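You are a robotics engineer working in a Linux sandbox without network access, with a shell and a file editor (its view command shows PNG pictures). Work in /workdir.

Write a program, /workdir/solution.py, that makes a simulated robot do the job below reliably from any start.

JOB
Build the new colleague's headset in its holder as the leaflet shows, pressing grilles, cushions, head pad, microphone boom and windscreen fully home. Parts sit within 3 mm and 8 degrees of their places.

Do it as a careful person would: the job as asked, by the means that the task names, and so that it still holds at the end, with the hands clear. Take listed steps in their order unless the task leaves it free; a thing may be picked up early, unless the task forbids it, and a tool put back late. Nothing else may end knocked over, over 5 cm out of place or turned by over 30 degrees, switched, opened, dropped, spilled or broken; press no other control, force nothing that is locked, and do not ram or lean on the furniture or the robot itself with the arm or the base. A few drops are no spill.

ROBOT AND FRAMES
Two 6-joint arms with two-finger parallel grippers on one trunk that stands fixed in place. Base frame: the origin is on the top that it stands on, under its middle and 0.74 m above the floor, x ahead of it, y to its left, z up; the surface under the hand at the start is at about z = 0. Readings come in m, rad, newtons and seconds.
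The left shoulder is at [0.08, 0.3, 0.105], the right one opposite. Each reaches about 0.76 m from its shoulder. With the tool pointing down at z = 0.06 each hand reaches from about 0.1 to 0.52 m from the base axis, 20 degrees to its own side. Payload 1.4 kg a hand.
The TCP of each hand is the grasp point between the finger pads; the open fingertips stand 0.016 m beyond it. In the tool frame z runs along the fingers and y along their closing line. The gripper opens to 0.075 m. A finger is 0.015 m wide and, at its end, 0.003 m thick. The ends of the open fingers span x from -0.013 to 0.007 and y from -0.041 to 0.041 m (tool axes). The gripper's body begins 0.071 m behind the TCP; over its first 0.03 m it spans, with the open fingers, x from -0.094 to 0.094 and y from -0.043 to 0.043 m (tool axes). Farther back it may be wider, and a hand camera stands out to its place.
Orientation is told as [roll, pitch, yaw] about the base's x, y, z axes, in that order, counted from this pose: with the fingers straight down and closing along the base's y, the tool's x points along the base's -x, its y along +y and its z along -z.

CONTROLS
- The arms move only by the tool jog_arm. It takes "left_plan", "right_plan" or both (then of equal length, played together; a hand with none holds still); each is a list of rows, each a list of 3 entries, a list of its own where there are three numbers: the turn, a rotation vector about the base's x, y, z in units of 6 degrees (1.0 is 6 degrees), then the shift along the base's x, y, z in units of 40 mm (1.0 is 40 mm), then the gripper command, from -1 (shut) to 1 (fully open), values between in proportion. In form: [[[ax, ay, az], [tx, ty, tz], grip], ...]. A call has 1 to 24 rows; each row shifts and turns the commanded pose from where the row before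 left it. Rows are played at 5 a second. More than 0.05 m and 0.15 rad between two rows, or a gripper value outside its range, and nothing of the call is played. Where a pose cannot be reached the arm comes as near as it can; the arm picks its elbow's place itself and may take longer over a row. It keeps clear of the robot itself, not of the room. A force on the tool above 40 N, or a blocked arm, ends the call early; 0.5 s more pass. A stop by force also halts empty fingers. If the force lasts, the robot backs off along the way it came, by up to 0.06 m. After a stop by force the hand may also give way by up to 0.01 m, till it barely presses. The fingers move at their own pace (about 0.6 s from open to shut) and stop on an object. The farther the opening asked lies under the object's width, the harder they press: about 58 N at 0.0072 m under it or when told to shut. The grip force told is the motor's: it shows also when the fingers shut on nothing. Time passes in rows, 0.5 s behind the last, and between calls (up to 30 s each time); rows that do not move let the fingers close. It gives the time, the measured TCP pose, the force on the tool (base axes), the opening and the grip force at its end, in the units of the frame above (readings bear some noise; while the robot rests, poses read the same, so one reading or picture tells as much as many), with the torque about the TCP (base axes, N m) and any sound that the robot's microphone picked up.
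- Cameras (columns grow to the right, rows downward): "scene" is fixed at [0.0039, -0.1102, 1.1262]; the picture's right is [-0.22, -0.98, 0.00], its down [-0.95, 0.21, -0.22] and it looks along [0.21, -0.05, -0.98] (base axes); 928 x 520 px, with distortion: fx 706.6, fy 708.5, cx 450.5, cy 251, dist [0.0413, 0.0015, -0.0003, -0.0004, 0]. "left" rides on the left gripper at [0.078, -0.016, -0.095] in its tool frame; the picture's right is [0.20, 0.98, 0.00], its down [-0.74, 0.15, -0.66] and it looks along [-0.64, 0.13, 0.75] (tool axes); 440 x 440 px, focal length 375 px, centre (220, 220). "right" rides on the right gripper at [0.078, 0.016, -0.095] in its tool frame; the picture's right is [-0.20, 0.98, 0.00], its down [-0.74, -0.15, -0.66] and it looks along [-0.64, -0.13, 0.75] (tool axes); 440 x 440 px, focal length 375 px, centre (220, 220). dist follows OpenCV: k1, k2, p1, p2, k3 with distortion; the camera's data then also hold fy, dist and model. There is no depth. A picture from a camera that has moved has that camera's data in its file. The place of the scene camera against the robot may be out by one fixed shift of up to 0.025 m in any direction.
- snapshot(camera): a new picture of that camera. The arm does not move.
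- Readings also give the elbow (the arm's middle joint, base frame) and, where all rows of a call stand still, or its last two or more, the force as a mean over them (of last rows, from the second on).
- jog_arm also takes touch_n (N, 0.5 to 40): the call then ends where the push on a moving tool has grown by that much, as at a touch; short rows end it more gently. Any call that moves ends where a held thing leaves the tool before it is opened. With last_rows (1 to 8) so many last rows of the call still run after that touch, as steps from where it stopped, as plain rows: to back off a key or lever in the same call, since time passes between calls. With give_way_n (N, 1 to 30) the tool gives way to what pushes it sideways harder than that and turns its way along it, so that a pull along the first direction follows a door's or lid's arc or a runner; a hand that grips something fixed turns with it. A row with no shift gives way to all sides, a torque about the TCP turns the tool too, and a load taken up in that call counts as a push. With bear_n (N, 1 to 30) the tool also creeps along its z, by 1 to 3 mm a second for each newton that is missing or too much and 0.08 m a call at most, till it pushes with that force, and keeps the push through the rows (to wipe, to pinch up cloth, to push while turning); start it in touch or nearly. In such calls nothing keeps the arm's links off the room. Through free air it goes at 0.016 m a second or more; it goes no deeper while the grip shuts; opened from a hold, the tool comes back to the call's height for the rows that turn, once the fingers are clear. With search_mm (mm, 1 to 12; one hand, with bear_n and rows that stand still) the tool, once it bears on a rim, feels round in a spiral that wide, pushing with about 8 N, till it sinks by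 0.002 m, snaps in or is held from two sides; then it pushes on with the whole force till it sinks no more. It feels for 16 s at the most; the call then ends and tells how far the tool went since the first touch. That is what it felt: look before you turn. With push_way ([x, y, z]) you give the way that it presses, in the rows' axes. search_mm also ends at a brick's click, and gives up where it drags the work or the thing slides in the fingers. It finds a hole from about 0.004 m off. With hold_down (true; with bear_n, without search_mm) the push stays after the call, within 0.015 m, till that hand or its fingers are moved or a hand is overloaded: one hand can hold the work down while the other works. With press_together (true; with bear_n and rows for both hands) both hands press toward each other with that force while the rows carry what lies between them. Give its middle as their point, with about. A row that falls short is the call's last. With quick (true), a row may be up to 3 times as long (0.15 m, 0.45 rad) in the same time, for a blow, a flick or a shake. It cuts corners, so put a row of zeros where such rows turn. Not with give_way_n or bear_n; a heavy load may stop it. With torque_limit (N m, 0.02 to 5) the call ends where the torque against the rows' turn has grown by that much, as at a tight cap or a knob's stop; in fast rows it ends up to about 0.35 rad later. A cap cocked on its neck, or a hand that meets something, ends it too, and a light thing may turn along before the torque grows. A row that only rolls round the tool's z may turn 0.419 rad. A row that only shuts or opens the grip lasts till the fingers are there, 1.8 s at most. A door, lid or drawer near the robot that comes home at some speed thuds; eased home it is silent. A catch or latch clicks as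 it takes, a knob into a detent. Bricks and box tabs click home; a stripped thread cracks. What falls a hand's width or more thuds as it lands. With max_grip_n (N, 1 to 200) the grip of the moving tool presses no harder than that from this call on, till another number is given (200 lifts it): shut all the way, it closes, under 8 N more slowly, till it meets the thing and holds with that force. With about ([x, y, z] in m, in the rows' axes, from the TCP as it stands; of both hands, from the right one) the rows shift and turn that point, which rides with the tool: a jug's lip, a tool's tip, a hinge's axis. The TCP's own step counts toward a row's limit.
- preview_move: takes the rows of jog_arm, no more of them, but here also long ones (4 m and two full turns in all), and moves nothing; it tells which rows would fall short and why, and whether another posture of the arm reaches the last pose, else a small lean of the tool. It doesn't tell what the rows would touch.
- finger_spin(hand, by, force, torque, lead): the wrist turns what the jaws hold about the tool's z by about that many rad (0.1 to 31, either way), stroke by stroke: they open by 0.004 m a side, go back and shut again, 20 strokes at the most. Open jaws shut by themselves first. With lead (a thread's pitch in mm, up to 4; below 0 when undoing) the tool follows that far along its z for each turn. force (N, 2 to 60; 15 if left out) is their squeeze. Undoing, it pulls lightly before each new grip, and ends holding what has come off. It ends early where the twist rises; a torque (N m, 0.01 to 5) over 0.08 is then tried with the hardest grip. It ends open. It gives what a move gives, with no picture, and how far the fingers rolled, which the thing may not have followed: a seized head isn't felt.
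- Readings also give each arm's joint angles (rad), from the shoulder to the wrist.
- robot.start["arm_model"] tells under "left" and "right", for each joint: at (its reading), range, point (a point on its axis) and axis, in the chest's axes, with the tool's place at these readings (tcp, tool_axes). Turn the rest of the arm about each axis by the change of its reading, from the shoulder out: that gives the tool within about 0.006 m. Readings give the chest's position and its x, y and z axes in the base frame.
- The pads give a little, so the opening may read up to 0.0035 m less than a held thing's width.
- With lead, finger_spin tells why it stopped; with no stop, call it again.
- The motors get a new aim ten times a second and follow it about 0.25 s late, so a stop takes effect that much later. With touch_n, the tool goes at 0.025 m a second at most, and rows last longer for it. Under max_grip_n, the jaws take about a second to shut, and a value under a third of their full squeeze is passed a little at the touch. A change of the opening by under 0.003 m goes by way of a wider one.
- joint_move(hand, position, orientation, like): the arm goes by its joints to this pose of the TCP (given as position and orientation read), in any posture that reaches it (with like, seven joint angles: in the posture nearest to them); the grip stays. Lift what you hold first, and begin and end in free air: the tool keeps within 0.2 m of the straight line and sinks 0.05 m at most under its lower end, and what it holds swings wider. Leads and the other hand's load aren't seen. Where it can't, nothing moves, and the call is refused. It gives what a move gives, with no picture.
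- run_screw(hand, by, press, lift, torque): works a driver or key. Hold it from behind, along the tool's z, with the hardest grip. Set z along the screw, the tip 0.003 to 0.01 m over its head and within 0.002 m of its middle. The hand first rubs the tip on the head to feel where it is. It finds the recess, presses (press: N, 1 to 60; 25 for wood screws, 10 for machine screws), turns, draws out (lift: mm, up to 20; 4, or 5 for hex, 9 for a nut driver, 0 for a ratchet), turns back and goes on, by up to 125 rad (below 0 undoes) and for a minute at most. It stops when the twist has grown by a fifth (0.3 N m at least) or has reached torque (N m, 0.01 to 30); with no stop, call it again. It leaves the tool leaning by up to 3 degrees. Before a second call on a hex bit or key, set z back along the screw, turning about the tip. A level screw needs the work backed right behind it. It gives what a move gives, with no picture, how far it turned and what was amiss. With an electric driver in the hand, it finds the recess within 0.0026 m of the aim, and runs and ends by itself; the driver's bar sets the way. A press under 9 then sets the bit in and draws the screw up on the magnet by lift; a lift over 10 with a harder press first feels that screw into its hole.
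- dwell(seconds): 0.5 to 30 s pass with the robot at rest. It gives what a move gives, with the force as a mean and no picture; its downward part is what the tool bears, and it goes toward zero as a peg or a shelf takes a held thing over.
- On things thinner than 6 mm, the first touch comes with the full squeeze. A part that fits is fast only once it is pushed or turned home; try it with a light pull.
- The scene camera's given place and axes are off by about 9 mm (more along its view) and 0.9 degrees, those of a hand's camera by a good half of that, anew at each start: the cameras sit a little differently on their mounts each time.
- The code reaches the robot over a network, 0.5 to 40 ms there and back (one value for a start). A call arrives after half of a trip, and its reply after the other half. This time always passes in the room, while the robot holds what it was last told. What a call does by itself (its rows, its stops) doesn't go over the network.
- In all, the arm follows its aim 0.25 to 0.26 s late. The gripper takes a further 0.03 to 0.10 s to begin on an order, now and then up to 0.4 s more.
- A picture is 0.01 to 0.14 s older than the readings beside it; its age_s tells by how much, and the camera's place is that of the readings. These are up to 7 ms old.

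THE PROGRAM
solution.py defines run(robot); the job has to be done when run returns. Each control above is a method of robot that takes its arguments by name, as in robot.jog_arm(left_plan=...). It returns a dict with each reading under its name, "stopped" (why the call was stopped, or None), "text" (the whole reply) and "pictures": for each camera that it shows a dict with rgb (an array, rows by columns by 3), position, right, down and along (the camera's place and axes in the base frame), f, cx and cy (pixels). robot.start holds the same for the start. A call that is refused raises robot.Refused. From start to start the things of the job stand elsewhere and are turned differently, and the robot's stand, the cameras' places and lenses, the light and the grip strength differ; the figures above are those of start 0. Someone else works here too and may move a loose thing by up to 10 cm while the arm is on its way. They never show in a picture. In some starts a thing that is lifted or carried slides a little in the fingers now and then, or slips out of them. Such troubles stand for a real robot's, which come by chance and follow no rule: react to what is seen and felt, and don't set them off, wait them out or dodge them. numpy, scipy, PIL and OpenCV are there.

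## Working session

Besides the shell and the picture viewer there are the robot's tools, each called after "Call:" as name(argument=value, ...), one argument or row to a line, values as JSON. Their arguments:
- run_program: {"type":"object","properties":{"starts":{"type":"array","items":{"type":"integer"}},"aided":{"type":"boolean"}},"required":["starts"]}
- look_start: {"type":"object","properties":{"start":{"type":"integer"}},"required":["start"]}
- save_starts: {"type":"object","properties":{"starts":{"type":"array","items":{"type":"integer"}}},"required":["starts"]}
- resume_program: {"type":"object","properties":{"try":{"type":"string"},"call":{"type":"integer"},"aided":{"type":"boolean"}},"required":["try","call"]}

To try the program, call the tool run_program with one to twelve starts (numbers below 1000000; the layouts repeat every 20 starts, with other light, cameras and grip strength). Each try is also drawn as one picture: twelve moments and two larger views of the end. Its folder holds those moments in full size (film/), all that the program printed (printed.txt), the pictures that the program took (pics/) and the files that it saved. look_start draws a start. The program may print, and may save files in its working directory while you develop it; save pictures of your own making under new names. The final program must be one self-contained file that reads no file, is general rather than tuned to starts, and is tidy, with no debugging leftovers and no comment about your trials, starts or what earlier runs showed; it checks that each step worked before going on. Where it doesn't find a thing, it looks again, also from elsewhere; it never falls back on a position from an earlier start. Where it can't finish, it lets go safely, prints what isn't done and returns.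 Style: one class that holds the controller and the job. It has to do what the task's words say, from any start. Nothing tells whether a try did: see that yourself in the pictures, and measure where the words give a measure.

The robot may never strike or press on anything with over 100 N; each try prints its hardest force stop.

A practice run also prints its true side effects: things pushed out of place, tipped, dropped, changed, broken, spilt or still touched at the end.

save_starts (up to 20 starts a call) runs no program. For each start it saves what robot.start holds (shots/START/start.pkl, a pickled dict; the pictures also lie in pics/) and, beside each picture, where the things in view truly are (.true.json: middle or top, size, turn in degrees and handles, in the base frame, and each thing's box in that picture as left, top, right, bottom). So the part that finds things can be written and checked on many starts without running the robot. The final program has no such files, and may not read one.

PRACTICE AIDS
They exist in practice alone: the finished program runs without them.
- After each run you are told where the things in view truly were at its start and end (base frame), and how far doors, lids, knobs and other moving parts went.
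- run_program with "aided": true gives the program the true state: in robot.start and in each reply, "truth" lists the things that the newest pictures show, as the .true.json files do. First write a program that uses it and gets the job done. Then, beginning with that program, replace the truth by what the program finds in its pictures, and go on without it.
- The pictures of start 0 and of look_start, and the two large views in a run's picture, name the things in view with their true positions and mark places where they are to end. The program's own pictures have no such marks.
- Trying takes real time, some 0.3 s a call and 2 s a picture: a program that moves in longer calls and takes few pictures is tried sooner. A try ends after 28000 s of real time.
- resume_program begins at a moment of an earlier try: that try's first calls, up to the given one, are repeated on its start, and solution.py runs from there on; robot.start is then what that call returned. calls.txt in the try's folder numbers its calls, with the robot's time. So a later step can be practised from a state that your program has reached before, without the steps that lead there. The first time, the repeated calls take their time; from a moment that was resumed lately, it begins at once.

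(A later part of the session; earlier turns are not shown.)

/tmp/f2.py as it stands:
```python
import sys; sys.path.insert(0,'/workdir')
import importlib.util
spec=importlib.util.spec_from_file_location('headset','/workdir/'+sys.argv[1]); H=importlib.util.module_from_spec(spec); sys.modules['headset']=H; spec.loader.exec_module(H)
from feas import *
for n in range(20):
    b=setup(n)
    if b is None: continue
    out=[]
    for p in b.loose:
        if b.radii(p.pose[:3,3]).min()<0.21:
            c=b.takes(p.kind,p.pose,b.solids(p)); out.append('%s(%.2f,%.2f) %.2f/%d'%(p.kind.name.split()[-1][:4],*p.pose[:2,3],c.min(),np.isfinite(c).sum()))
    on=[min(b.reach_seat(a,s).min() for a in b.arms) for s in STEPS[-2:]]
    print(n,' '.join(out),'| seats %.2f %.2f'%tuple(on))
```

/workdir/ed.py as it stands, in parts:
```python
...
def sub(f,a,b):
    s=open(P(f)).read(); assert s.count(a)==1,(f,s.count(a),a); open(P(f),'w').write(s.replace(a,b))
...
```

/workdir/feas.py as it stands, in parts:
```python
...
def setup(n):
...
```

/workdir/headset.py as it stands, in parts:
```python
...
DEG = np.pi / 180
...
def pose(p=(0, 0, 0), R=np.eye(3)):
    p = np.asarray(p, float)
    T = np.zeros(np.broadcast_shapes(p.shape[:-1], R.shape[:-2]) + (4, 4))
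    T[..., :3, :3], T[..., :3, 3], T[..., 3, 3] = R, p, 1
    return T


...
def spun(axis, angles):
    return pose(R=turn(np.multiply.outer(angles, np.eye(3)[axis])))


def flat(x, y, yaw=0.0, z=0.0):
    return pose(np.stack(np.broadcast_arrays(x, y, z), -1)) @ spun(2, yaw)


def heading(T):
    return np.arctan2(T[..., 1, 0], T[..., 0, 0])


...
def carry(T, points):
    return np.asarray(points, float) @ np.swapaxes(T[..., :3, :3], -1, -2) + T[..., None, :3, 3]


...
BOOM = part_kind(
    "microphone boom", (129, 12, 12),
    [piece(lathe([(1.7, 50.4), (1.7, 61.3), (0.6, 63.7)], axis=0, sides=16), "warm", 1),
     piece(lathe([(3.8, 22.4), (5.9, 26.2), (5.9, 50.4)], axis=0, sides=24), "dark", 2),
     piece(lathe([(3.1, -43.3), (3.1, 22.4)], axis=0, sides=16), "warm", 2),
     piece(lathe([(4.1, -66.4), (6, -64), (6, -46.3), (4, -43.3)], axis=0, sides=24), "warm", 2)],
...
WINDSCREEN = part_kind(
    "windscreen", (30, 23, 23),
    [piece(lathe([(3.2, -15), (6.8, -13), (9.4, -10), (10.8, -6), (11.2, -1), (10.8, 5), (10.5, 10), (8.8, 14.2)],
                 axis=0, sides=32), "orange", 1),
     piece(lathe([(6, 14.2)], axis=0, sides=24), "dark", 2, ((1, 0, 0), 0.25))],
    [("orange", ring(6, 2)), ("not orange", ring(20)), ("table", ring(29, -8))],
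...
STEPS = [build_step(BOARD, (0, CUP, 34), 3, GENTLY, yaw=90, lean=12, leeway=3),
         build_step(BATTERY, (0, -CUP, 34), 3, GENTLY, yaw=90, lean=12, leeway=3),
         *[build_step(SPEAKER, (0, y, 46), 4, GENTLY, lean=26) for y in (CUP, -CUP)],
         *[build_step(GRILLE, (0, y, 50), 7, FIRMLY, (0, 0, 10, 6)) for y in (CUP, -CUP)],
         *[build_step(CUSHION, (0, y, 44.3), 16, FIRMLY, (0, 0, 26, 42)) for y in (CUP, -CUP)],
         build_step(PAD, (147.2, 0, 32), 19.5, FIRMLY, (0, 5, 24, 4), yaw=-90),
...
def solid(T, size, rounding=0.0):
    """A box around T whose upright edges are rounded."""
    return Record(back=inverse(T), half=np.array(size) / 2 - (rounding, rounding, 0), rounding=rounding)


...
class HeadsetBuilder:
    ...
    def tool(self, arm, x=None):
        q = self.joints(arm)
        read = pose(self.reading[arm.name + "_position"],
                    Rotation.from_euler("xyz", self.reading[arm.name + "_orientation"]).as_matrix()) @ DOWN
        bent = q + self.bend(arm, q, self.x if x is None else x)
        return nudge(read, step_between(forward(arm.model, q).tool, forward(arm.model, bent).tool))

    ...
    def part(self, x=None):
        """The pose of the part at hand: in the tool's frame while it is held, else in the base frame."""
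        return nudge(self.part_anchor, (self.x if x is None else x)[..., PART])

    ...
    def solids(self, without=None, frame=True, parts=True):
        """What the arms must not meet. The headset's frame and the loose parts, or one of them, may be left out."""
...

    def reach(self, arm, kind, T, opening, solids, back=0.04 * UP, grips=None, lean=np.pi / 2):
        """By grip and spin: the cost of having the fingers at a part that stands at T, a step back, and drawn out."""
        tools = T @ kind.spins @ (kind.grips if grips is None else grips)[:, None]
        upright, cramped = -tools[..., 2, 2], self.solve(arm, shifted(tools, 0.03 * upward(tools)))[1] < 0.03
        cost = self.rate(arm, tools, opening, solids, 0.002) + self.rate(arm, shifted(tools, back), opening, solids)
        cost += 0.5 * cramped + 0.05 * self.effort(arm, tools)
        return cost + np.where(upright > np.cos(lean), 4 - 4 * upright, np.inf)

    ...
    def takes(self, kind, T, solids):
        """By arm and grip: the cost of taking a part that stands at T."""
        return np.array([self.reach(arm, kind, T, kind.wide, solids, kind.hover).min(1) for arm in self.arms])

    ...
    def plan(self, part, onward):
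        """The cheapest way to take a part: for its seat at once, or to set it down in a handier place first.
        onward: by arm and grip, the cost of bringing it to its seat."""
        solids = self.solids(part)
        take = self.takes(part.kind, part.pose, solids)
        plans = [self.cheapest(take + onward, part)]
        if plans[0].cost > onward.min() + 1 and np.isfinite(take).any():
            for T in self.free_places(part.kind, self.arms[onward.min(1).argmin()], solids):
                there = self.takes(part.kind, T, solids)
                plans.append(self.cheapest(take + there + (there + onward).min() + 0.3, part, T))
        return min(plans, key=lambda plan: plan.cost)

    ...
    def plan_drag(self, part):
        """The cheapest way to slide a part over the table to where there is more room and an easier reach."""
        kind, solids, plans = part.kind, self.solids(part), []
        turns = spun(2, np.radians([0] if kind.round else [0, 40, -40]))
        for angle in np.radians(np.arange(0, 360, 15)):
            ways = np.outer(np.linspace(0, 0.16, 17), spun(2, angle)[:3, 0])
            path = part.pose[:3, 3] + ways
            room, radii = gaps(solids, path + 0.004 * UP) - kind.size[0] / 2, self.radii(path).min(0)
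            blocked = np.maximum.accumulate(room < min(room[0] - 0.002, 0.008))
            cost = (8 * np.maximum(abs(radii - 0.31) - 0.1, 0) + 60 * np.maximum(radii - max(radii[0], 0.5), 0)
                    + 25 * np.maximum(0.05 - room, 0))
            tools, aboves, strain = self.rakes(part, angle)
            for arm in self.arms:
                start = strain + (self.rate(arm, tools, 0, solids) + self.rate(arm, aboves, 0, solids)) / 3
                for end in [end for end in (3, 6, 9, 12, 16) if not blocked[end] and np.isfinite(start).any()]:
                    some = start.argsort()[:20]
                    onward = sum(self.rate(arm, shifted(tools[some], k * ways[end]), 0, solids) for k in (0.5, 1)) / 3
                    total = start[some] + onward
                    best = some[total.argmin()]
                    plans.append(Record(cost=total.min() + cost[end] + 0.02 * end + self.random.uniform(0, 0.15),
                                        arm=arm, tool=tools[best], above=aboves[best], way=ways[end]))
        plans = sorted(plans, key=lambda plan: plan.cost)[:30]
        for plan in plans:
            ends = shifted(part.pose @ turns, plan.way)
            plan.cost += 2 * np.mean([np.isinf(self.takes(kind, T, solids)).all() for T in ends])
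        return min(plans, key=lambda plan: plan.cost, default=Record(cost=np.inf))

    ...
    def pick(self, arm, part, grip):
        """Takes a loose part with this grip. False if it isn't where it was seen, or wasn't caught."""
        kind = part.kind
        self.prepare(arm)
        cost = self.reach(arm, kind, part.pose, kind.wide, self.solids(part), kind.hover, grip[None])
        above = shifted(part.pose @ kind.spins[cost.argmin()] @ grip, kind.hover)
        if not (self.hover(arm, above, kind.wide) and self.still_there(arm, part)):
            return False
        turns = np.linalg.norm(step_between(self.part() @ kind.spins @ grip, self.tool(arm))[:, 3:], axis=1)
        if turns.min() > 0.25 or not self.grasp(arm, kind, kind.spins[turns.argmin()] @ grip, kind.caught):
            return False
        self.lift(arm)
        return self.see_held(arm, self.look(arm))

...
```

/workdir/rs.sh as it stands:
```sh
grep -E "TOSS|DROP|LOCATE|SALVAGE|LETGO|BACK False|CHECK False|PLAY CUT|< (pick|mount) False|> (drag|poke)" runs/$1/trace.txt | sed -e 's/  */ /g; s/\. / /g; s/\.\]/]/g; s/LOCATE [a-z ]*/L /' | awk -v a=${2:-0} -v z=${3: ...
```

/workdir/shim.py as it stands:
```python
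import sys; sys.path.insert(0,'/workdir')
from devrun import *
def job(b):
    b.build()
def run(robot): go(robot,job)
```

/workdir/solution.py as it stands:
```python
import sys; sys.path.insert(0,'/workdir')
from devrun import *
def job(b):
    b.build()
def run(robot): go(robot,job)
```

```bash
cd /workdir && cp src_ctx12/4_control.py src/4_control.py && python3 - <<'E'
from ed import *
sub('6','''    def reach(self, arm, kind, T,''','''    def around(self, part):
        """What a hand that goes for a loose part must not meet. The robot keeps its fingers well off its own feet."""
        return self.solids(part) + [solid(flat(*a.model.point[0, :2]), (0.07, 0.27, 0.1), 0.035) for a in self.arms]

    def reach(self, arm, kind, T,''')
sub('6','''        solids = self.solids(part)
        take =''','''        solids = self.around(part)
        take =''')
sub('6','kind, solids, plans = part.kind, self.solids(part), []','kind, solids, plans = part.kind, self.around(part), []')
sub('6','kind.wide, self.solids(part), kind.hover, grip[None])','kind.wide, self.around(part), kind.hover, grip[None])')
E
sh mk.sh; sed -i 's/b.takes(p.kind,p.pose,b.solids(p))/b.takes(p.kind,p.pose,getattr(b,"around",b.solids)(p))/' /tmp/f2.py;  python3 /tmp/f2.py headset.py > /tmp/b.txt; diff /tmp/a.txt /tmp/b.txt | cut -c1-220; cat > /tmp/f3.py <<'E'
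import sys; sys.path.insert(0,'/workdir')
from feas import *
b=setup(14); b.mounted=STEPS[:9]; b.loose=[p for p in b.loose if p.kind in (BOOM,WINDSCREEN)]
p=[p for p in b.loose if p.kind is BOOM][0]
for flip in (0,np.pi):
    p.pose=p.pose@spun(2,flip); print(p.pose[:3,3],heading(p.pose)/DEG,carry(p.pose,[BOOM.pinch]))
    c=b.takes(BOOM,p.pose,b.around(p)); print(c.round(2))
    d=b.plan_drag(p); print(d.cost,d.arm.name,d.way,d.tool[:3,3])
E
python3 /tmp/f3.py; ./tr.sh 048_start74 1600 1680 | grep -v "REFUSED" | cut -c1-140 | head -30
```

```text
1c1
< 0 cush(0.14,0.20) 0.08/8 cush(0.14,-0.11) 0.07/15 pad(0.17,-0.24) 0.08/5 | seats 0.72 1.20
---
> 0 cush(0.14,0.20) 0.08/7 cush(0.14,-0.11) 0.07/15 pad(0.17,-0.24) 0.08/5 | seats 0.72 1.20
10,11c10,11
< 9 batt(0.04,0.10) inf/0 pad(0.17,0.21) 0.11/7 | seats 2.36 0.69
< 10 batt(0.18,-0.41) 0.08/8 spea(0.16,-0.27) 1.82/1 gril(0.14,0.21) 0.23/4 gril(0.14,-0.16) 0.10/12 pad(0.08,-0.47) 0.24/3 | seats 0.53 0.69
---
> 9 batt(0.04,0.10) inf/0 pad(0.17,0.21) 0.11/6 | seats 2.36 0.69
> 10 batt(0.18,-0.41) 0.08/8 spea(0.16,-0.27) 1.82/1 gril(0.14,0.21) 0.23/4 gril(0.14,-0.16) 0.13/12 pad(0.08,-0.47) 0.24/3 | seats 0.53 0.69
14,15c14,15
< 13 boar(0.12,0.17) 0.09/13 spea(0.23,-0.18) 0.06/12 | seats 1.42 2.91
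< 14 batt(0.18,-0.15) 0.12/12 gril(0.23,0.21) 0.06/12 cush(0.16,0.13) 0.07/16 pad(0.13,-0.12) 0.08/10 boom(0.06,0.13) 0.11/13 | seats 1.09 2.65
---
> 13 boar(0.12,0.17) 0.09/12 spea(0.23,-0.18) 0.06/12 | seats 1.42 2.91
> 14 batt(0.18,-0.15) 0.12/12 gril(0.23,0.21) 0.06/12 cush(0.16,0.13) 0.07/16 pad(0.13,-0.12) 0.08/8 boom(0.06,0.13) inf/0 | seats 1.09 2.65
[0.058 0.132 0.006] 146.0 [[0.03  0.151 0.007]]
[[inf inf inf inf inf inf inf inf inf inf inf inf inf inf inf inf]
 [inf inf inf inf inf inf inf inf inf inf inf inf inf inf inf inf]]
2.3408216881856454 left [-0.058 -0.016  0.   ] [0.111 0.146 0.02 ]
[0.058 0.132 0.006] -34.000000000000014 [[0.086 0.113 0.007]]
[[0.09 0.14 0.12 0.26 0.23 0.46 0.42 0.8   inf  inf  inf  inf  inf  inf  inf  inf]
 [1.14  inf 0.32  inf 0.28  inf 0.43  inf  inf  inf  inf  inf  inf 0.82  inf 0.65]]
2.379392041715802 left [-0.015 -0.026  0.   ] [0.067 0.148 0.02 ]
glance [1602]
[1606] > drag microphone boom
[1612] learn see_part ok sup 0.58 n 197 surp 0 [-0.1 0.1 0.2 0.4 1. -0.5]
[1614] PLAY CUT None [('left ', "row 2 (row 2: the arm would meet the robot's body; short by 0.003 m and 0.0 rad)")]
[1614] press 0 F [ 0.7 -0.7 -0.7]
[1615] PLAY CUT None [('left ', "row 1 (row 1: the arm would meet the robot's body; short by 0.004 m and 0.0 rad)")]
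[1615] press 0 F [ 1.1 -1.4 -0.2]
[1616] press 0 F [-0.6 0.7 2.2]
[1617] press 0 F [-1.4 1. 0.5]
[1618] press 0 F [-0.6 1. 0.3]
[1620] < drag None
glance [1620] [1623]
[1626] > pick left microphone boom
[1632] learn see_part ok sup 0.47 n 144 surp 0 [ 0.4 0.5 0.4 -1.1 6.6 -4.8]
[1634] learn see_part ok sup 0.52 n 139 surp 0 [-0.6 -0.1 -0.3 -0. -0.9 -0.1]
[1635] press 2 F [-0.4 1.5 9.8]
[1636] FEEL True shift 1.2 tip now 2.4 F [-0.4, 1.5, 9.8] mount [ 0. 0. -0.1]
[1638] learn see_part ok sup 0.49 n 140 surp 2 [-0.5 -0.7 -0.7 1.3 -3.4 2.5]
[1640] learn see_part ok sup 0.52 n 142 surp 1 [-0.6 -0.3 -0.4 0.6 -2.6 1.1]
[1642] learn see_part ok sup 0.53 n 139 surp 0 [0. 0. 0. 0.4 0.2 0. ]
[1644] learn see_part ok sup 0.51 n 137 surp 0 [ 0.3 -0.2 0. 0.7 0.1 1.1]
[1647] < pick True
[1647] > mount left microphone boom
[1652] learn see_holder WIDE 0.15 sup 0.79 n 121 surp 2 [ 1.2 -1.4 -2.4 2.9 -0.8 1.1]
[1652] work True [-34.9 -2.2 4.4 -3. 5.9 -6. ] w 10.0
[1654] work True [-15.1 -0.8 -3. 8.7 2. -3.2] w 10.0
[1656] work True [-15.6 -1.3 -2.3 9.9 2.8 11.4] w 10.0
[1658] work True [-15.9 -1.8 3.4 10.3 3.2 4.5] w 10.0
[1660] work True [-15.3 0. 1.2 21. 0.9 9.3] w 10.0
[1662] work True [-15.4 0.1 -0.7 18.5 -1.4 0.1] w 10.0
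```

```bash
cd /workdir && cp shim.py solution.py && awk 'length>120' headset.py; python3 -m pyflakes headset.py 2>/dev/null
```

```text
(no output)
```

Call:
run_program(
  starts=[94,83,93,81,82,84,86,87,90,91,92,95],
)

```text
start 94: the program ran to its end; ended at 898 s after 701 calls; force stops 0; side effects: none; picture: runs/050_start94/film.png
truly, at the start (base frame, m): radio board middle [0.117, 0.016, 0.006], turned 38.0 degrees; headset battery middle [0.176, -0.152, 0.006], turned -87.0 degrees; speaker middle [0.088, -0.053, 0.006], turned 51.0 degrees; speaker middle [0.686, -0.154, 0.006], turned -3.0 degrees; speaker grille middle [0.233, 0.213, 0.005], turned 12.0 degrees; ear cushion middle [0.164, 0.133, 0.013], turned 56.0 degrees; speaker grille middle [0.425, -0.243, 0.005], turned 60.0 degrees; ear cushion middle [0.482, -0.155, 0.013], turned 180.0 degrees; head pad middle [0.134, -0.124, 0.012], turned -148.0 degrees; microphone boom middle [0.058, 0.132, 0.006], turned 56.0 degrees; foam windscreen middle [0.536, -0.381, 0.011], turned 82.0 degrees; headset frame middle [0.307, -0.046, 0.041], turned -45.0 degrees; leaflet middle [0.536, 0.066, 0.133], turned -47.0 degrees
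truly, at the end (base frame, m): speaker grille middle [0.234, -0.049, 0.055], turned -35.0 degrees; ear cushion middle [0.305, -0.119, 0.057], turned 79.0 degrees; speaker grille middle [0.305, -0.119, 0.055], turned 105.0 degrees; ear cushion middle [0.234, -0.049, 0.057], turned -95.0 degrees; head pad middle [0.374, 0.02, 0.044], turned -45.0 degrees; microphone boom middle [0.165, -0.118, 0.037], turned -45.0 degrees; foam windscreen middle [0.122, -0.161, 0.036], turned -47.0 degrees
cpu 135

start 83: the program ran to its end; ended at 747 s after 638 calls; force stops 0; side effects: none; picture: runs/050_start83/film.png
truly, at the start (base frame, m): radio board middle [0.293, 0.061, 0.006], turned 81.0 degrees; speaker middle [0.201, 0.016, 0.006], turned 159.0 degrees; speaker middle [0.624, -0.327, 0.006], turned 98.0 degrees; speaker grille middle [0.225, -0.212, 0.005], turned -178.0 degrees; ear cushion middle [0.287, 0.214, 0.013], turned -88.0 degrees; ear cushion middle [0.566, -0.244, 0.013], turned -96.0 degrees; head pad middle [0.462, -0.276, 0.012], turned -79.0 degrees; microphone boom middle [0.099, 0.11, 0.006], turned 72.0 degrees; foam windscreen middle [0.719, -0.221, 0.011], turned 6.0 degrees; headset frame middle [0.378, -0.117, 0.041], turned -45.0 degrees; leaflet middle [0.565, 0.043, 0.133], turned -44.0 degrees
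truly, at the end (base frame, m): speaker grille middle [0.374, -0.192, 0.055], turned 114.0 degrees; ear cushion middle [0.374, -0.192, 0.057], turned -96.0 degrees; speaker grille middle [0.305, -0.119, 0.055], turned -106.0 degrees; ear cushion middle [0.305, -0.119, 0.057], turned -14.0 degrees; head pad middle [0.446, -0.053, 0.044], turned -47.0 degrees; microphone boom middle [0.235, -0.187, 0.038], turned -46.0 degrees; foam windscreen middle [0.191, -0.23, 0.038], turned -45.0 degrees; headset frame middle [0.379, -0.118, 0.041], turned -46.0 degrees
cpu 79

start 93: the program ran to its end; ended at 1054 s after 813 calls; force stops 0; side effects: none; picture: runs/050_start93/film.png
truly, at the start (base frame, m): radio board middle [0.123, 0.167, 0.006], turned 170.0 degrees; headset battery middle [0.29, -0.277, 0.006], turned 115.0 degrees; speaker middle [0.232, -0.185, 0.006], turned -106.0 degrees; speaker middle [0.49, -0.293, 0.006], turned -8.0 degrees; speaker grille middle [0.104, -0.091, 0.005], turned 126.0 degrees; ear cushion middle [0.261, 0.023, 0.013], turned -79.0 degrees; speaker grille middle [0.379, -0.416, 0.005], turned -8.0 degrees; ear cushion middle [0.52, -0.556, 0.013], turned -25.0 degrees; head pad middle [0.552, -0.432, 0.012], turned 134.0 degrees; microphone boom middle [0.086, 0.09, 0.006], turned 58.0 degrees; foam windscreen middle [0.676, -0.285, 0.011], turned 84.0 degrees; headset frame middle [0.378, -0.117, 0.041], turned -45.0 degrees; leaflet middle [0.489, 0.102, 0.133], turned -45.0 degrees
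truly, at the end (base frame, m): speaker grille middle [0.305, -0.119, 0.055], turned 54.0 degrees; ear cushion middle [0.305, -0.119, 0.057], turned -111.0 degrees; ear cushion middle [0.375, -0.191, 0.057], turned 108.0 degrees; head pad middle [0.445, -0.052, 0.044], turned -46.0 degrees; microphone boom middle [0.235, -0.188, 0.037], turned -46.0 degrees; foam windscreen middle [0.191, -0.23, 0.037], turned -46.0 degrees; headset frame middle [0.379, -0.117, 0.041], turned -45.0 degrees
One of these parts was pressed home but not heard to snap in: grille, grille, cushion, cushion, head pad
cpu 116

start 81: the program ran to its end; ended at 902 s after 700 calls; force stops 0; side effects: none; picture: runs/050_start81/film.png
truly, at the start (base frame, m): radio board middle [0.369, 0.24, 0.006], turned -172.0 degrees; speaker middle [0.105, -0.049, 0.006], turned -25.0 degrees; speaker middle [0.382, -0.357, 0.006], turned -172.0 degrees; speaker grille middle [0.326, 0.024, 0.005], turned 168.0 degrees; speaker grille middle [0.181, -0.111, 0.005], turned -117.0 degrees; ear cushion middle [0.555, -0.494, 0.013], turned -7.0 degrees; head pad middle [0.214, -0.294, 0.012], turned 150.0 degrees; microphone boom middle [0.269, 0.148, 0.006], turned -2.0 degrees; headset frame middle [0.334, -0.15, 0.041], turned -90.0 degrees; leaflet middle [0.573, -0.183, 0.133], turned -88.0 degrees
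truly, at the end (base frame, m): speaker grille middle [0.281, -0.2, 0.055], turned -170.0 degrees; ear cushion middle [0.281, -0.1, 0.057], turned 162.0 degrees; speaker grille middle [0.281, -0.1, 0.055], turned -150.0 degrees; ear cushion middle [0.281, -0.2, 0.057], turned 92.0 degrees; microphone boom middle [0.184, -0.101, 0.037], turned -90.0 degrees; foam windscreen middle [0.123, -0.101, 0.036], turned -89.0 degrees; headset frame middle [0.335, -0.15, 0.041], turned -90.0 degrees
cpu 107

start 82: the program ran to its end; ended at 1087 s after 764 calls; force stops 0; side effects: none; picture: runs/050_start82/film.png
truly, at the start (base frame, m): radio board middle [0.455, 0.187, 0.006], turned -35.0 degrees; headset battery middle [0.392, -0.28, 0.006], turned 0.0 degrees; speaker middle [0.31, 0.039, 0.006], turned 45.0 degrees; speaker middle [0.083, -0.499, 0.006], turned -40.0 degrees; speaker grille middle [0.44, 0.078, 0.005], turned -23.0 degrees; ear cushion middle [0.181, 0.213, 0.013], turned 101.0 degrees; speaker grille middle [0.159, -0.099, 0.005], turned 78.0 degrees; ear cushion middle [0.314, -0.351, 0.013], turned -40.0 degrees; head pad middle [0.262, -0.572, 0.012], turned -179.0 degrees; microphone boom middle [0.291, 0.22, 0.006], turned 26.0 degrees; foam windscreen middle [0.411, -0.539, 0.011], turned 0.0 degrees; leaflet middle [0.573, -0.284, 0.133], turned -91.0 degrees; headset frame middle [0.334, -0.15, 0.041], turned -90.0 degrees
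truly, at the end (base frame, m): speaker grille middle [0.281, -0.1, 0.055], turned 18.0 degrees; ear cushion middle [0.279, -0.2, 0.057], turned 94.0 degrees; speaker grille middle [0.279, -0.2, 0.055], turned 68.0 degrees; ear cushion middle [0.281, -0.1, 0.057], turned -11.0 degrees; head pad middle [0.427, -0.154, 0.044], turned -91.0 degrees; microphone boom middle [0.184, -0.097, 0.037], turned -92.0 degrees; foam windscreen middle [0.123, -0.094, 0.038], turned -92.0 degrees; headset frame middle [0.334, -0.151, 0.041], turned -92.0 degrees
cpu 110

start 84: the program ran to its end; ended at 828 s after 668 calls; force stops 0; side effects: none; picture: runs/050_start84/film.png
truly, at the start (base frame, m): radio board middle [0.117, 0.174, 0.006], turned -33.0 degrees; headset battery middle [0.133, -0.356, 0.006], turned 68.0 degrees; speaker middle [0.214, 0.065, 0.006], turned -63.0 degrees; speaker middle [0.248, -0.306, 0.006], turned 33.0 degrees; speaker grille middle [0.353, 0.169, 0.005], turned -104.0 degrees; ear cushion middle [0.1, -0.012, 0.013], turned 13.0 degrees; speaker grille middle [0.177, -0.182, 0.005], turned 36.0 degrees; ear cushion middle [0.284, -0.51, 0.013], turned 104.0 degrees; head pad middle [0.401, -0.375, 0.012], turned 122.0 degrees; microphone boom middle [0.296, 0.275, 0.006], turned -32.0 degrees; foam windscreen middle [0.253, -0.439, 0.011], turned 3.0 degrees; headset frame middle [0.334, -0.1, 0.041], turned -90.0 degrees; leaflet middle [0.589, -0.1, 0.133], turned -90.0 degrees
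truly, at the end (base frame, m): speaker grille middle [0.281, -0.15, 0.055], turned -170.0 degrees; ear cushion middle [0.281, -0.05, 0.057], turned -22.0 degrees; speaker grille middle [0.281, -0.05, 0.055], turned 10.0 degrees; ear cushion middle [0.281, -0.15, 0.057], turned 175.0 degrees; head pad middle [0.429, -0.1, 0.044], turned -90.0 degrees; microphone boom middle [0.183, -0.051, 0.036], turned -89.0 degrees; foam windscreen middle [0.122, -0.053, 0.035], turned -89.0 degrees; headset frame middle [0.335, -0.1, 0.041], turned -90.0 degrees
cpu 102

start 86: the program ran to its end; ended at 1505 s after 969 calls; force stops 0; side effects: none; picture: runs/050_start86/film.png
truly, at the start (base frame, m): radio board middle [0.13, 0.085, 0.006], turned 103.0 degrees; headset battery middle [0.257, -0.301, 0.006], turned 36.0 degrees; speaker middle [0.105, -0.012, 0.006], turned 19.0 degrees; speaker middle [0.511, -0.257, 0.006], turned -102.0 degrees; speaker grille middle [0.237, -0.207, 0.005], turned 173.0 degrees; ear cushion middle [0.253, -0.007, 0.013], turned 115.0 degrees; speaker grille middle [0.328, -0.429, 0.005], turned 121.0 degrees; ear cushion middle [0.448, -0.31, 0.013], turned -86.0 degrees; head pad middle [0.654, -0.499, 0.012], turned -139.0 degrees; microphone boom middle [0.252, 0.233, 0.006], turned 50.0 degrees; foam windscreen middle [0.65, -0.407, 0.011], turned 43.0 degrees; leaflet middle [0.529, 0.063, 0.133], turned -42.0 degrees; headset frame middle [0.378, -0.117, 0.041], turned -45.0 degrees
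truly, at the end (base frame, m): speaker grille middle [0.305, -0.12, 0.055], turned 144.0 degrees; ear cushion middle [0.375, -0.191, 0.057], turned 87.0 degrees; speaker grille middle [0.375, -0.191, 0.055], turned 174.0 degrees; ear cushion middle [0.305, -0.12, 0.057], turned -95.0 degrees; head pad middle [0.445, -0.052, 0.044], turned -46.0 degrees; microphone boom middle [0.236, -0.188, 0.037], turned -45.0 degrees; foam windscreen middle [0.193, -0.232, 0.037], turned -45.0 degrees; headset frame middle [0.379, -0.117, 0.041], turned -46.0 degrees
cpu 235

start 87: the program ran to its end; ended at 859 s after 666 calls; force stops 0; side effects: none; picture: runs/050_start87/film.png
truly, at the start (base frame, m): radio board middle [0.117, -0.179, 0.006], turned -170.0 degrees; headset battery middle [0.539, -0.532, 0.006], turned 63.0 degrees; speaker middle [0.136, 0.036, 0.006], turned 83.0 degrees; speaker middle [0.581, -0.193, 0.006], turned 90.0 degrees; speaker grille middle [0.099, 0.155, 0.005], turned -122.0 degrees; ear cushion middle [0.248, 0.035, 0.013], turned 75.0 degrees; speaker grille middle [0.449, -0.418, 0.005], turned -156.0 degrees; ear cushion middle [0.457, -0.283, 0.013], turned -120.0 degrees; head pad middle [0.41, -0.333, 0.012], turned -32.0 degrees; microphone boom middle [0.273, 0.214, 0.006], turned 11.0 degrees; foam windscreen middle [0.575, -0.411, 0.011], turned 81.0 degrees; headset frame middle [0.378, -0.117, 0.041], turned -45.0 degrees; leaflet middle [0.558, 0.063, 0.133], turned -45.0 degrees
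truly, at the end (base frame, m): speaker grille middle [0.375, -0.191, 0.055], turned -155.0 degrees; ear cushion middle [0.375, -0.191, 0.057], turned 79.0 degrees; speaker grille middle [0.305, -0.119, 0.055], turned -75.0 degrees; ear cushion middle [0.305, -0.119, 0.057], turned -65.0 degrees; head pad middle [0.445, -0.051, 0.044], turned -46.0 degrees; microphone boom middle [0.235, -0.188, 0.038], turned -45.0 degrees; foam windscreen middle [0.191, -0.231, 0.038], turned -46.0 degrees; headset frame middle [0.378, -0.117, 0.041], turned -45.0 degrees
cpu 112

start 90: the program ran to its end; ended at 1199 s after 904 calls; force stops 0; side effects: none; picture: runs/050_start90/film.png
truly, at the start (base frame, m): radio board middle [0.242, 0.011, 0.006], turned 138.0 degrees; speaker middle [0.385, 0.117, 0.006], turned 131.0 degrees; speaker middle [0.159, -0.266, 0.006], turned 141.0 degrees; speaker grille middle [0.14, 0.214, 0.005], turned -69.0 degrees; ear cushion middle [0.483, 0.177, 0.013], turned 140.0 degrees; speaker grille middle [0.135, -0.161, 0.005], turned -65.0 degrees; ear cushion middle [0.304, -0.382, 0.013], turned -140.0 degrees; head pad middle [0.084, -0.466, 0.012], turned 132.0 degrees; microphone boom middle [0.276, 0.138, 0.006], turned 10.0 degrees; leaflet middle [0.523, -0.147, 0.133], turned -94.0 degrees; headset frame middle [0.284, -0.15, 0.041], turned -90.0 degrees
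truly, at the end (base frame, m): speaker grille middle [0.231, -0.2, 0.055], turned 0.0 degrees; ear cushion middle [0.231, -0.2, 0.057], turned 112.0 degrees; speaker grille middle [0.231, -0.1, 0.055], turned -40.0 degrees; ear cushion middle [0.231, -0.1, 0.057], turned -112.0 degrees; head pad middle [0.379, -0.15, 0.044], turned -90.0 degrees; microphone boom middle [0.133, -0.101, 0.036], turned -90.0 degrees; foam windscreen middle [0.072, -0.101, 0.036], turned -89.0 degrees; headset frame middle [0.285, -0.15, 0.041], turned -90.0 degrees
cpu 138

start 91: the program ran to its end; ended at 701 s after 552 calls; force stops 0; side effects: none; picture: runs/050_start91/film.png
truly, at the start (base frame, m): radio board middle [0.151, -0.116, 0.006], turned -143.0 degrees; headset battery middle [0.188, -0.3, 0.006], turned 131.0 degrees; speaker middle [0.303, -0.037, 0.006], turned 48.0 degrees; speaker middle [0.355, -0.425, 0.006], turned 65.0 degrees; speaker grille middle [0.25, 0.177, 0.005], turned 153.0 degrees; ear cushion middle [0.113, 0.09, 0.013], turned 57.0 degrees; speaker grille middle [0.164, -0.593, 0.005], turned -121.0 degrees; ear cushion middle [0.237, -0.38, 0.013], turned -47.0 degrees; head pad middle [0.267, -0.49, 0.012], turned 121.0 degrees; microphone boom middle [0.327, 0.165, 0.006], turned 9.0 degrees; foam windscreen middle [0.51, -0.503, 0.011], turned 29.0 degrees
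truly, at the end (base frame, m): speaker grille middle [0.28, -0.25, 0.055], turned -150.0 degrees; ear cushion middle [0.28, -0.25, 0.057], turned 89.0 degrees; speaker grille middle [0.281, -0.15, 0.055], turned -101.0 degrees; ear cushion middle [0.281, -0.15, 0.057], turned -47.0 degrees; head pad middle [0.428, -0.202, 0.044], turned -91.0 degrees; microphone boom middle [0.184, -0.15, 0.037], turned -90.0 degrees; foam windscreen middle [0.123, -0.15, 0.037], turned -90.0 degrees; headset frame middle [0.335, -0.201, 0.041], turned -91.0 degrees
cpu 76

start 92: the program ran to its end; ended at 732 s after 637 calls; force stops 0; side effects: none; picture: runs/050_start92/film.png
truly, at the start (base frame, m): radio board middle [0.136, -0.11, 0.006], turned 172.0 degrees; headset battery middle [0.254, -0.339, 0.006], turned 32.0 degrees; speaker middle [0.247, 0.148, 0.006], turned 19.0 degrees; speaker middle [0.401, -0.434, 0.006], turned 97.0 degrees; speaker grille middle [0.131, 0.007, 0.005], turned -69.0 degrees; ear cushion middle [0.24, 0.253, 0.013], turned 7.0 degrees; speaker grille middle [0.067, -0.498, 0.005], turned -116.0 degrees; ear cushion middle [0.291, -0.616, 0.013], turned -164.0 degrees; head pad middle [0.205, -0.4, 0.012], turned -58.0 degrees; microphone boom middle [0.466, 0.106, 0.006], turned 2.0 degrees; foam windscreen middle [0.443, -0.597, 0.011], turned -26.0 degrees; headset frame middle [0.334, -0.2, 0.041], turned -90.0 degrees; leaflet middle [0.577, -0.204, 0.133], turned -88.0 degrees
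truly, at the end (base frame, m): speaker grille middle [0.279, -0.25, 0.055], turned -71.0 degrees; ear cushion middle [0.279, -0.25, 0.057], turned 7.0 degrees; speaker grille middle [0.281, -0.15, 0.055], turned -122.0 degrees; ear cushion middle [0.281, -0.15, 0.057], turned -56.0 degrees; head pad middle [0.428, -0.203, 0.044], turned -92.0 degrees; microphone boom middle [0.184, -0.148, 0.037], turned -91.0 degrees; headset frame middle [0.334, -0.201, 0.041], turned -91.0 degrees
cpu 77

start 95: the program ran to its end; ended at 1052 s after 756 calls; force stops 0; side effects: none; picture: runs/050_start95/film.png
truly, at the start (base frame, m): radio board middle [0.423, -0.006, 0.006], turned 64.0 degrees; headset battery middle [0.209, -0.384, 0.006], turned 75.0 degrees; speaker middle [0.264, -0.027, 0.006], turned -60.0 degrees; speaker middle [0.261, -0.481, 0.006], turned 149.0 degrees; speaker grille middle [0.168, -0.008, 0.005], turned -71.0 degrees; ear cushion middle [0.469, 0.169, 0.013], turned 4.0 degrees; speaker grille middle [0.328, -0.688, 0.005], turned -48.0 degrees; ear cushion middle [0.394, -0.451, 0.013], turned -56.0 degrees; head pad middle [0.318, -0.566, 0.012], turned -120.0 degrees; microphone boom middle [0.344, 0.11, 0.006], turned 25.0 degrees; foam windscreen middle [0.457, -0.575, 0.011], turned -27.0 degrees; headset frame middle [0.334, -0.2, 0.041], turned -90.0 degrees
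truly, at the end (base frame, m): speaker grille middle [0.281, -0.15, 0.055], turned -101.0 degrees; ear cushion middle [0.28, -0.25, 0.057], turned -19.0 degrees; speaker grille middle [0.28, -0.25, 0.055], turned -61.0 degrees; ear cushion middle [0.281, -0.15, 0.057], turned -38.0 degrees; head pad middle [0.428, -0.201, 0.044], turned -91.0 degrees; microphone boom middle [0.184, -0.149, 0.036], turned -91.0 degrees; foam windscreen middle [0.123, -0.149, 0.035], turned -91.0 degrees; headset frame middle [0.335, -0.201, 0.041], turned -91.0 degrees
cpu 120
```

```bash
cd /workdir; cat > sum.sh <<'E'
for d in runs/$1_start*; do echo "${d#runs/} snaps $(grep -o 'HEARD.*' $d/trace.txt | grep -o snap | wc -l) pops $(grep -c 'HEARD.*pop' $d/trace.txt) thud $(grep -c 'HEARD.*thud' $d/trace.txt) drop $(grep -c DROP $d/trace.txt) fails $(grep -cE '< (pick|mount) False' $d/trace.txt) glances $(grep -c '> glance' $d/trace.txt) refused $(grep -c REFUSED $d/trace.txt) calls $(tail -1 $d/calls.txt | cut -d' ' -f1)"; done
E
sh sum.sh 050; sh rs.sh 050_start93; grep -n "HEARD\|> carry_out" runs/050_start93/trace.txt | cut -d: -f2 | tr '\n' ' '
```

```text
050_start81 snaps 7 pops 0 thud 0 drop 0 fails 0 glances 21 refused 0 calls 700
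050_start82 snaps 7 pops 0 thud 0 drop 0 fails 3 glances 32 refused 0 calls 764
050_start83 snaps 7 pops 0 thud 0 drop 0 fails 0 glances 7 refused 0 calls 638
050_start84 snaps 7 pops 0 thud 0 drop 0 fails 0 glances 7 refused 0 calls 668
050_start86 snaps 7 pops 0 thud 0 drop 0 fails 2 glances 52 refused 0 calls 969
050_start87 snaps 7 pops 0 thud 0 drop 0 fails 0 glances 21 refused 0 calls 666
050_start90 snaps 7 pops 0 thud 0 drop 0 fails 5 glances 16 refused 0 calls 904
050_start91 snaps 7 pops 0 thud 0 drop 0 fails 1 glances 9 refused 0 calls 552
050_start92 snaps 7 pops 0 thud 0 drop 0 fails 0 glances 8 refused 0 calls 637
050_start93 snaps 7 pops 2 thud 0 drop 0 fails 1 glances 9 refused 0 calls 813
050_start94 snaps 7 pops 0 thud 0 drop 0 fails 2 glances 7 refused 0 calls 701
050_start95 snaps 7 pops 0 thud 0 drop 1 fails 0 glances 34 refused 0 calls 756
[78] LETGO slant 0 w 11.2
[460] LETGO slant 1 w 22.7
[508] > poke head pad
[508] > poke cushion
[523] > poke cushion
[537] > poke grille
[551] > poke grille
[565] > poke head pad
[565] > poke cushion
[579] > poke cushion
[587] > poke grille
[601] > poke grille
[637] < mount False
[644] LETGO slant 0 w 10.1
[707] > drag windscreen
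[764] LETGO slant 0 w 20.6
[36] > carry_out radio board [121] > carry_out battery [155] > carry_out speaker [201] > carry_out speaker [244] > carry_out grille [271]   HEARD snap [277] > carry_out grille [328]   HEARD snap [334] > carry_out cushion [368]   HEARD snap [374] > carry_out cushion [422]   HEARD snap [428] > carry_out head pad [508] > carry_out microphone boom [563]   HEARD pop [584]   HEARD snap [613]   HEARD pop [701]   HEARD snap [707] > carry_out windscreen [804]   HEARD snap 
```

```bash
cd /workdir; wc -l src/*.py; cat src/7_building.py
```

```text
   126 src/1_geometry.py
   326 src/2_shapes.py
   355 src/3_pictures.py
   380 src/4_control.py
   234 src/5_seeing.py
   447 src/6_handling.py
   212 src/7_building.py
     4 src/9_run.py
  2084 total

    # ------------------------------------------------------------ building

    def see_work(self, arm):
        """Looks at the held part and at the headset in one picture."""
        view = self.look(arm)
        return self.see_held(arm, view) and self.see_holder(arm, view)

    def aim_at(self, step, seat, back):
        """The tool's pose with the held part this far before its seat."""
        return self.holder() @ shifted(seat, -step.way * back) @ inverse(self.part())

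    def nose(self, step):
        """The held part's leading end in the tool's frame."""
        return carry(self.part(), [step.kind.nose])[0]

    def off_seat(self, arm, step):
        """How far the held part's nose still has to go, and how far it lies beside its way."""
        off = carry(step.seat - inverse(self.holder()) @ self.tool(arm) @ self.part(), [step.kind.nose])[0]
        return off @ step.way, np.linalg.norm(np.cross(off, step.way))

    def unlatched(self):
        """How many of the mounted parts' catches are open, by the sounds heard."""
        return sum(s.snaps for s in self.mounted) - self.snaps + self.pops

    def line_up(self, arm, step, seat):
        """Brings the held part's nose just before its seat's mouth."""
        way = self.holder()[:3, :3] @ step.way
        self.steer(arm, self.aim_at(step, seat, step.stroke + 0.003))
        for tolerance in np.geomspace(0.0007, 0.0018, 9):
            if not self.see_work(arm):
                return False
            if self.trim(arm, self.aim_at(step, seat, step.stroke + 0.002), self.nose(step), way, tolerance, 0.002):
                return True
        return self.see_work(arm) and self.off_seat(arm, step)[1] < 0.0025

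    def push_home(self, arm, step, seat):
        """Pushes the held part in, harder each time it sticks, till it snaps or, if it only rests there, is down."""
        way, snaps, stuck, blind = self.holder()[:3, :3] @ step.way, self.snaps, 0, 0
        short = self.off_seat(arm, step)[0]
        for _ in range(len(step.forces) + 6):
            force, nose, before = step.forces[stuck], step.kind.nose, short
            rock = step.wobble * (stuck > 2) * np.array([0, np.cos(2.4 * stuck), np.sin(2.4 * stuck)])
            rocked = seat @ pose(nose, turn(rock)) @ pose(-nose)
            aim = self.aim_at(step, rocked, max(short - 0.008, min(short, 0) - 0.002))
            self.press(arm, aim, self.nose(step), way * force)
            if self.snaps > snaps:
                return True
            self.loosen(HOLDER, spread((0.0003, 0.0003, 0), (0, 0, 0.003)))
            blind = 0 if self.see_work(arm) else blind + 1
            short, aside = self.off_seat(arm, step)
            if aside > 0.004 and not step.wobble or force > 8 and short > step.stroke - 0.0015 or blind > 4:
                return False
            if short < 0.0013 and (not step.snaps or force > 8 and not step.wobble):
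                return True
            stuck += before - short < 0.003
            if stuck == len(step.forces):
                break
        return not step.wobble and short < 0.0017

    def back_off(self, arm, way):
        """Draws the hand a little out of the headset. If the headset comes along, the hand returns: False."""
        start, before = self.tool(arm), self.camera(arm, self.x)
        self.shift(arm, 0.007 * way)
        view = self.look(arm)
        if arm.held is not None:
            self.see_held(arm, view)
        stayed, came = (free_fit(view, self.assembly(), T @ self.holder(), spread(0.0007, 0.003), 2).support
                        for T in (pose(), view.camera @ inverse(before)))
        free = came < max(stayed + 0.1, 0.4)
        if not free:
            self.steer(arm, start)
        return free

    def draw_out(self, arm, step, seat):
        """Takes the held part back to before its seat. False if it is stuck there."""
        short, aside = self.off_seat(arm, step)
        outside = short > step.stroke or step.kind.lying and aside > 0.005
        free = outside or self.back_off(arm, -self.holder()[:3, :3] @ step.way)
        if free:
            self.steer(arm, self.aim_at(step, seat, step.stroke + 0.012), 0.005)
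        return free

    def release(self, arm):
        """Opens the fingers in the headset, less wide where they wedge in it, and draws them out."""
        kind, arm.held, way = arm.held, None, upward(self.tool(arm))
        self.set_grip(arm, kind.ajar)
        for attempt in range(3):
            if attempt or self.width(arm) < kind.ajar - 0.0009:
                self.set_grip(arm, (kind.width + self.width(arm)) / 2)
            if self.back_off(arm, way):
                break
        self.shift(arm, 0.033 * way)
        self.loosen(HOLDER, spread((0.0005, 0.0005, 0), (0, 0, 0.005)))

    def mount(self, arm, step):
        """Puts the held part into its seat and lets go. False if it didn't get there."""
        kind = step.kind
        cost = self.reach_seat(arm, step, inverse(self.part())[None])[0]
        seat = step.seat @ kind.spins[cost.argmin()]
        if not (np.isfinite(cost.min()) and self.travel(arm, self.aim_at(step, seat, step.stroke + 0.018))):
            return False
        for _ in range(4):
            seen = self.see_work(arm)
            slid = np.linalg.norm(carry(kind.spins @ inverse(self.part()), [PADS]) - kind.pinch, axis=2).min()
            if slid > step.leeway:
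                break
            home = seen and self.line_up(arm, step, seat) and self.push_home(arm, step, seat)
            self.relax(arm)
            if not home and self.draw_out(arm, step, seat):
                continue
            snapped, grip = step.snaps and self.unlatched() < 0, inverse(self.part())
            self.release(arm)
            if self.sits(arm, step, seat) or snapped:
                return True
            if not self.grasp(arm, kind, grip, kind.caught):
                self.miss(kind, (self.holder() @ seat)[:3, 3])
                break
            if not self.draw_out(arm, step, seat):
                self.release(arm)
                return True
        return False

    def sits(self, arm, step, seat):
        """Looks whether the part that was let go lies in line with its seat. As it lies, it is the part at hand."""
        view = self.look(arm)
        self.mounted.append(step)
        self.see_holder(arm, view)
        self.mounted.pop()
        T = self.holder() @ seat
        view, doubt = self.blank_before(view, step.kind, T), spread((0.002, 0.002, 0.001), (0.03, 0.03, 0.1))
        fits = [free_fit(view, step.kind.shape, start, doubt, 4) for start in shifted(T, AROUND)]
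        found = max(fits, key=lambda f: f.support)
        self.part_anchor = pose(laid_flat(view, found.pose, T[2, 3])[:3, 3], T[:3, :3])
        self.forget(PART, doubt)
        aside = np.cross((inverse(self.holder()) @ self.part() - seat)[:3, 3], step.way)
        return found.support > 0.3 and np.linalg.norm(aside) < 0.0025

    def poke(self, step):
        """Presses a mounted part on with the fingertips till a catch snaps."""
        H, solids, snaps = self.holder(), self.solids(frame=False), self.snaps
        way, leans = H[:3, :3] @ step.way, np.radians([0, 12, -12, 24, -24])
        hands = spun(2, heading(H) + np.radians([[90], [-90]])) @ spun(1, leans) @ DOWN @ pose(-TIPS)
        tools = shifted(hands.reshape(-1, 4, 4), carry(H @ step.seat, [step.poke[:3]])[0])
        cost = np.array([self.rate(arm, shifted(tools, -0.012 * way), step.poke[3], solids) + 4 * tools[:, 2, 2]
                         + 2 * np.linalg.norm(arm.model.point[0] - H[:3, 3]) for arm in self.arms])
        which, best = np.unravel_index(cost.argmin(), cost.shape)
        arm, tool = self.arms[which], inverse(H) @ tools[best]
        self.prepare(arm)
        arm.grip = step.poke[3]
        if np.isfinite(cost.min()) and self.travel(arm, shifted(self.holder() @ tool, 0.02 * (UP - way))):
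            self.see_holder(arm, self.look(arm))
            self.steer(arm, shifted(self.holder() @ tool, -0.006 * way))
            for force in sorted(set(step.forces))[1:]:
                if self.snaps == snaps:
                    self.press(arm, self.holder() @ tool, TIPS, way * force)
            self.relax(arm)
            self.steer(arm, shifted(self.holder() @ tool, -0.006 * way))
            self.lift(arm)

    def fasten(self):
        """Presses the mounted parts home again, the latest first, as long as a catch is open."""
        for step in [s for s in self.mounted[::-1] if s.snaps] * 2:
            if self.unlatched() > 0:
                self.poke(step)
        if self.unlatched() > 0:
            names = ", ".join(s.kind.name for s in self.mounted if s.snaps)
            print("One of these parts was pressed home but not heard to snap in:", names)
        self.snaps += self.unlatched()

    def inspect(self, arm):
        """Makes sure that the headset still lies in its holder."""
        self.loosen(HOLDER, spread((0.002, 0.002, 0), (0, 0, 0.02)))
        for span in (0.2, 0.27, 0.16):
            view = self.look_from(arm, *self.outlooks(arm, carry(self.holder(), [(0.03, 0, 0.04)])[0], span))
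            if view is not None and self.see_holder(arm, view):
                return
        raise RuntimeError("the headset isn't seen in its holder")

    def carry_out(self, step):
        """Gets a step's part into its seat, in as many goes as that takes."""
        self.tried = []
        for attempt in range(50):
            try:
                self.empty_hands()
                self.fasten()
                arm = self.fetch(step, 0.02 * attempt)
                if arm is not None:
                    if self.mount(arm, step):
                        self.mounted.append(step)
                        return
                    self.empty_hands()
                    self.inspect(arm)
            except InterruptedError as drop:
                self.follow_drop(*drop.args)
        raise RuntimeError(f"the {step.kind.name} doesn't get into its place")

    def build(self):
        """Does the job. Whatever stops it, what the hands hold is set down and the arms are drawn back."""
        try:
            self.get_bearings()
            for step in STEPS:
                self.carry_out(step)
            self.fasten()
        except Exception as trouble:
            print(f"Stopped: {trouble}. Not mounted:", ", ".join(s.kind.name for s in STEPS[len(self.mounted):]))
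        try:
            self.empty_hands()
            for arm in self.arms:
                self.park(arm)
        except Exception as trouble:
            print(f"The hands aren't clear: {trouble}")
```

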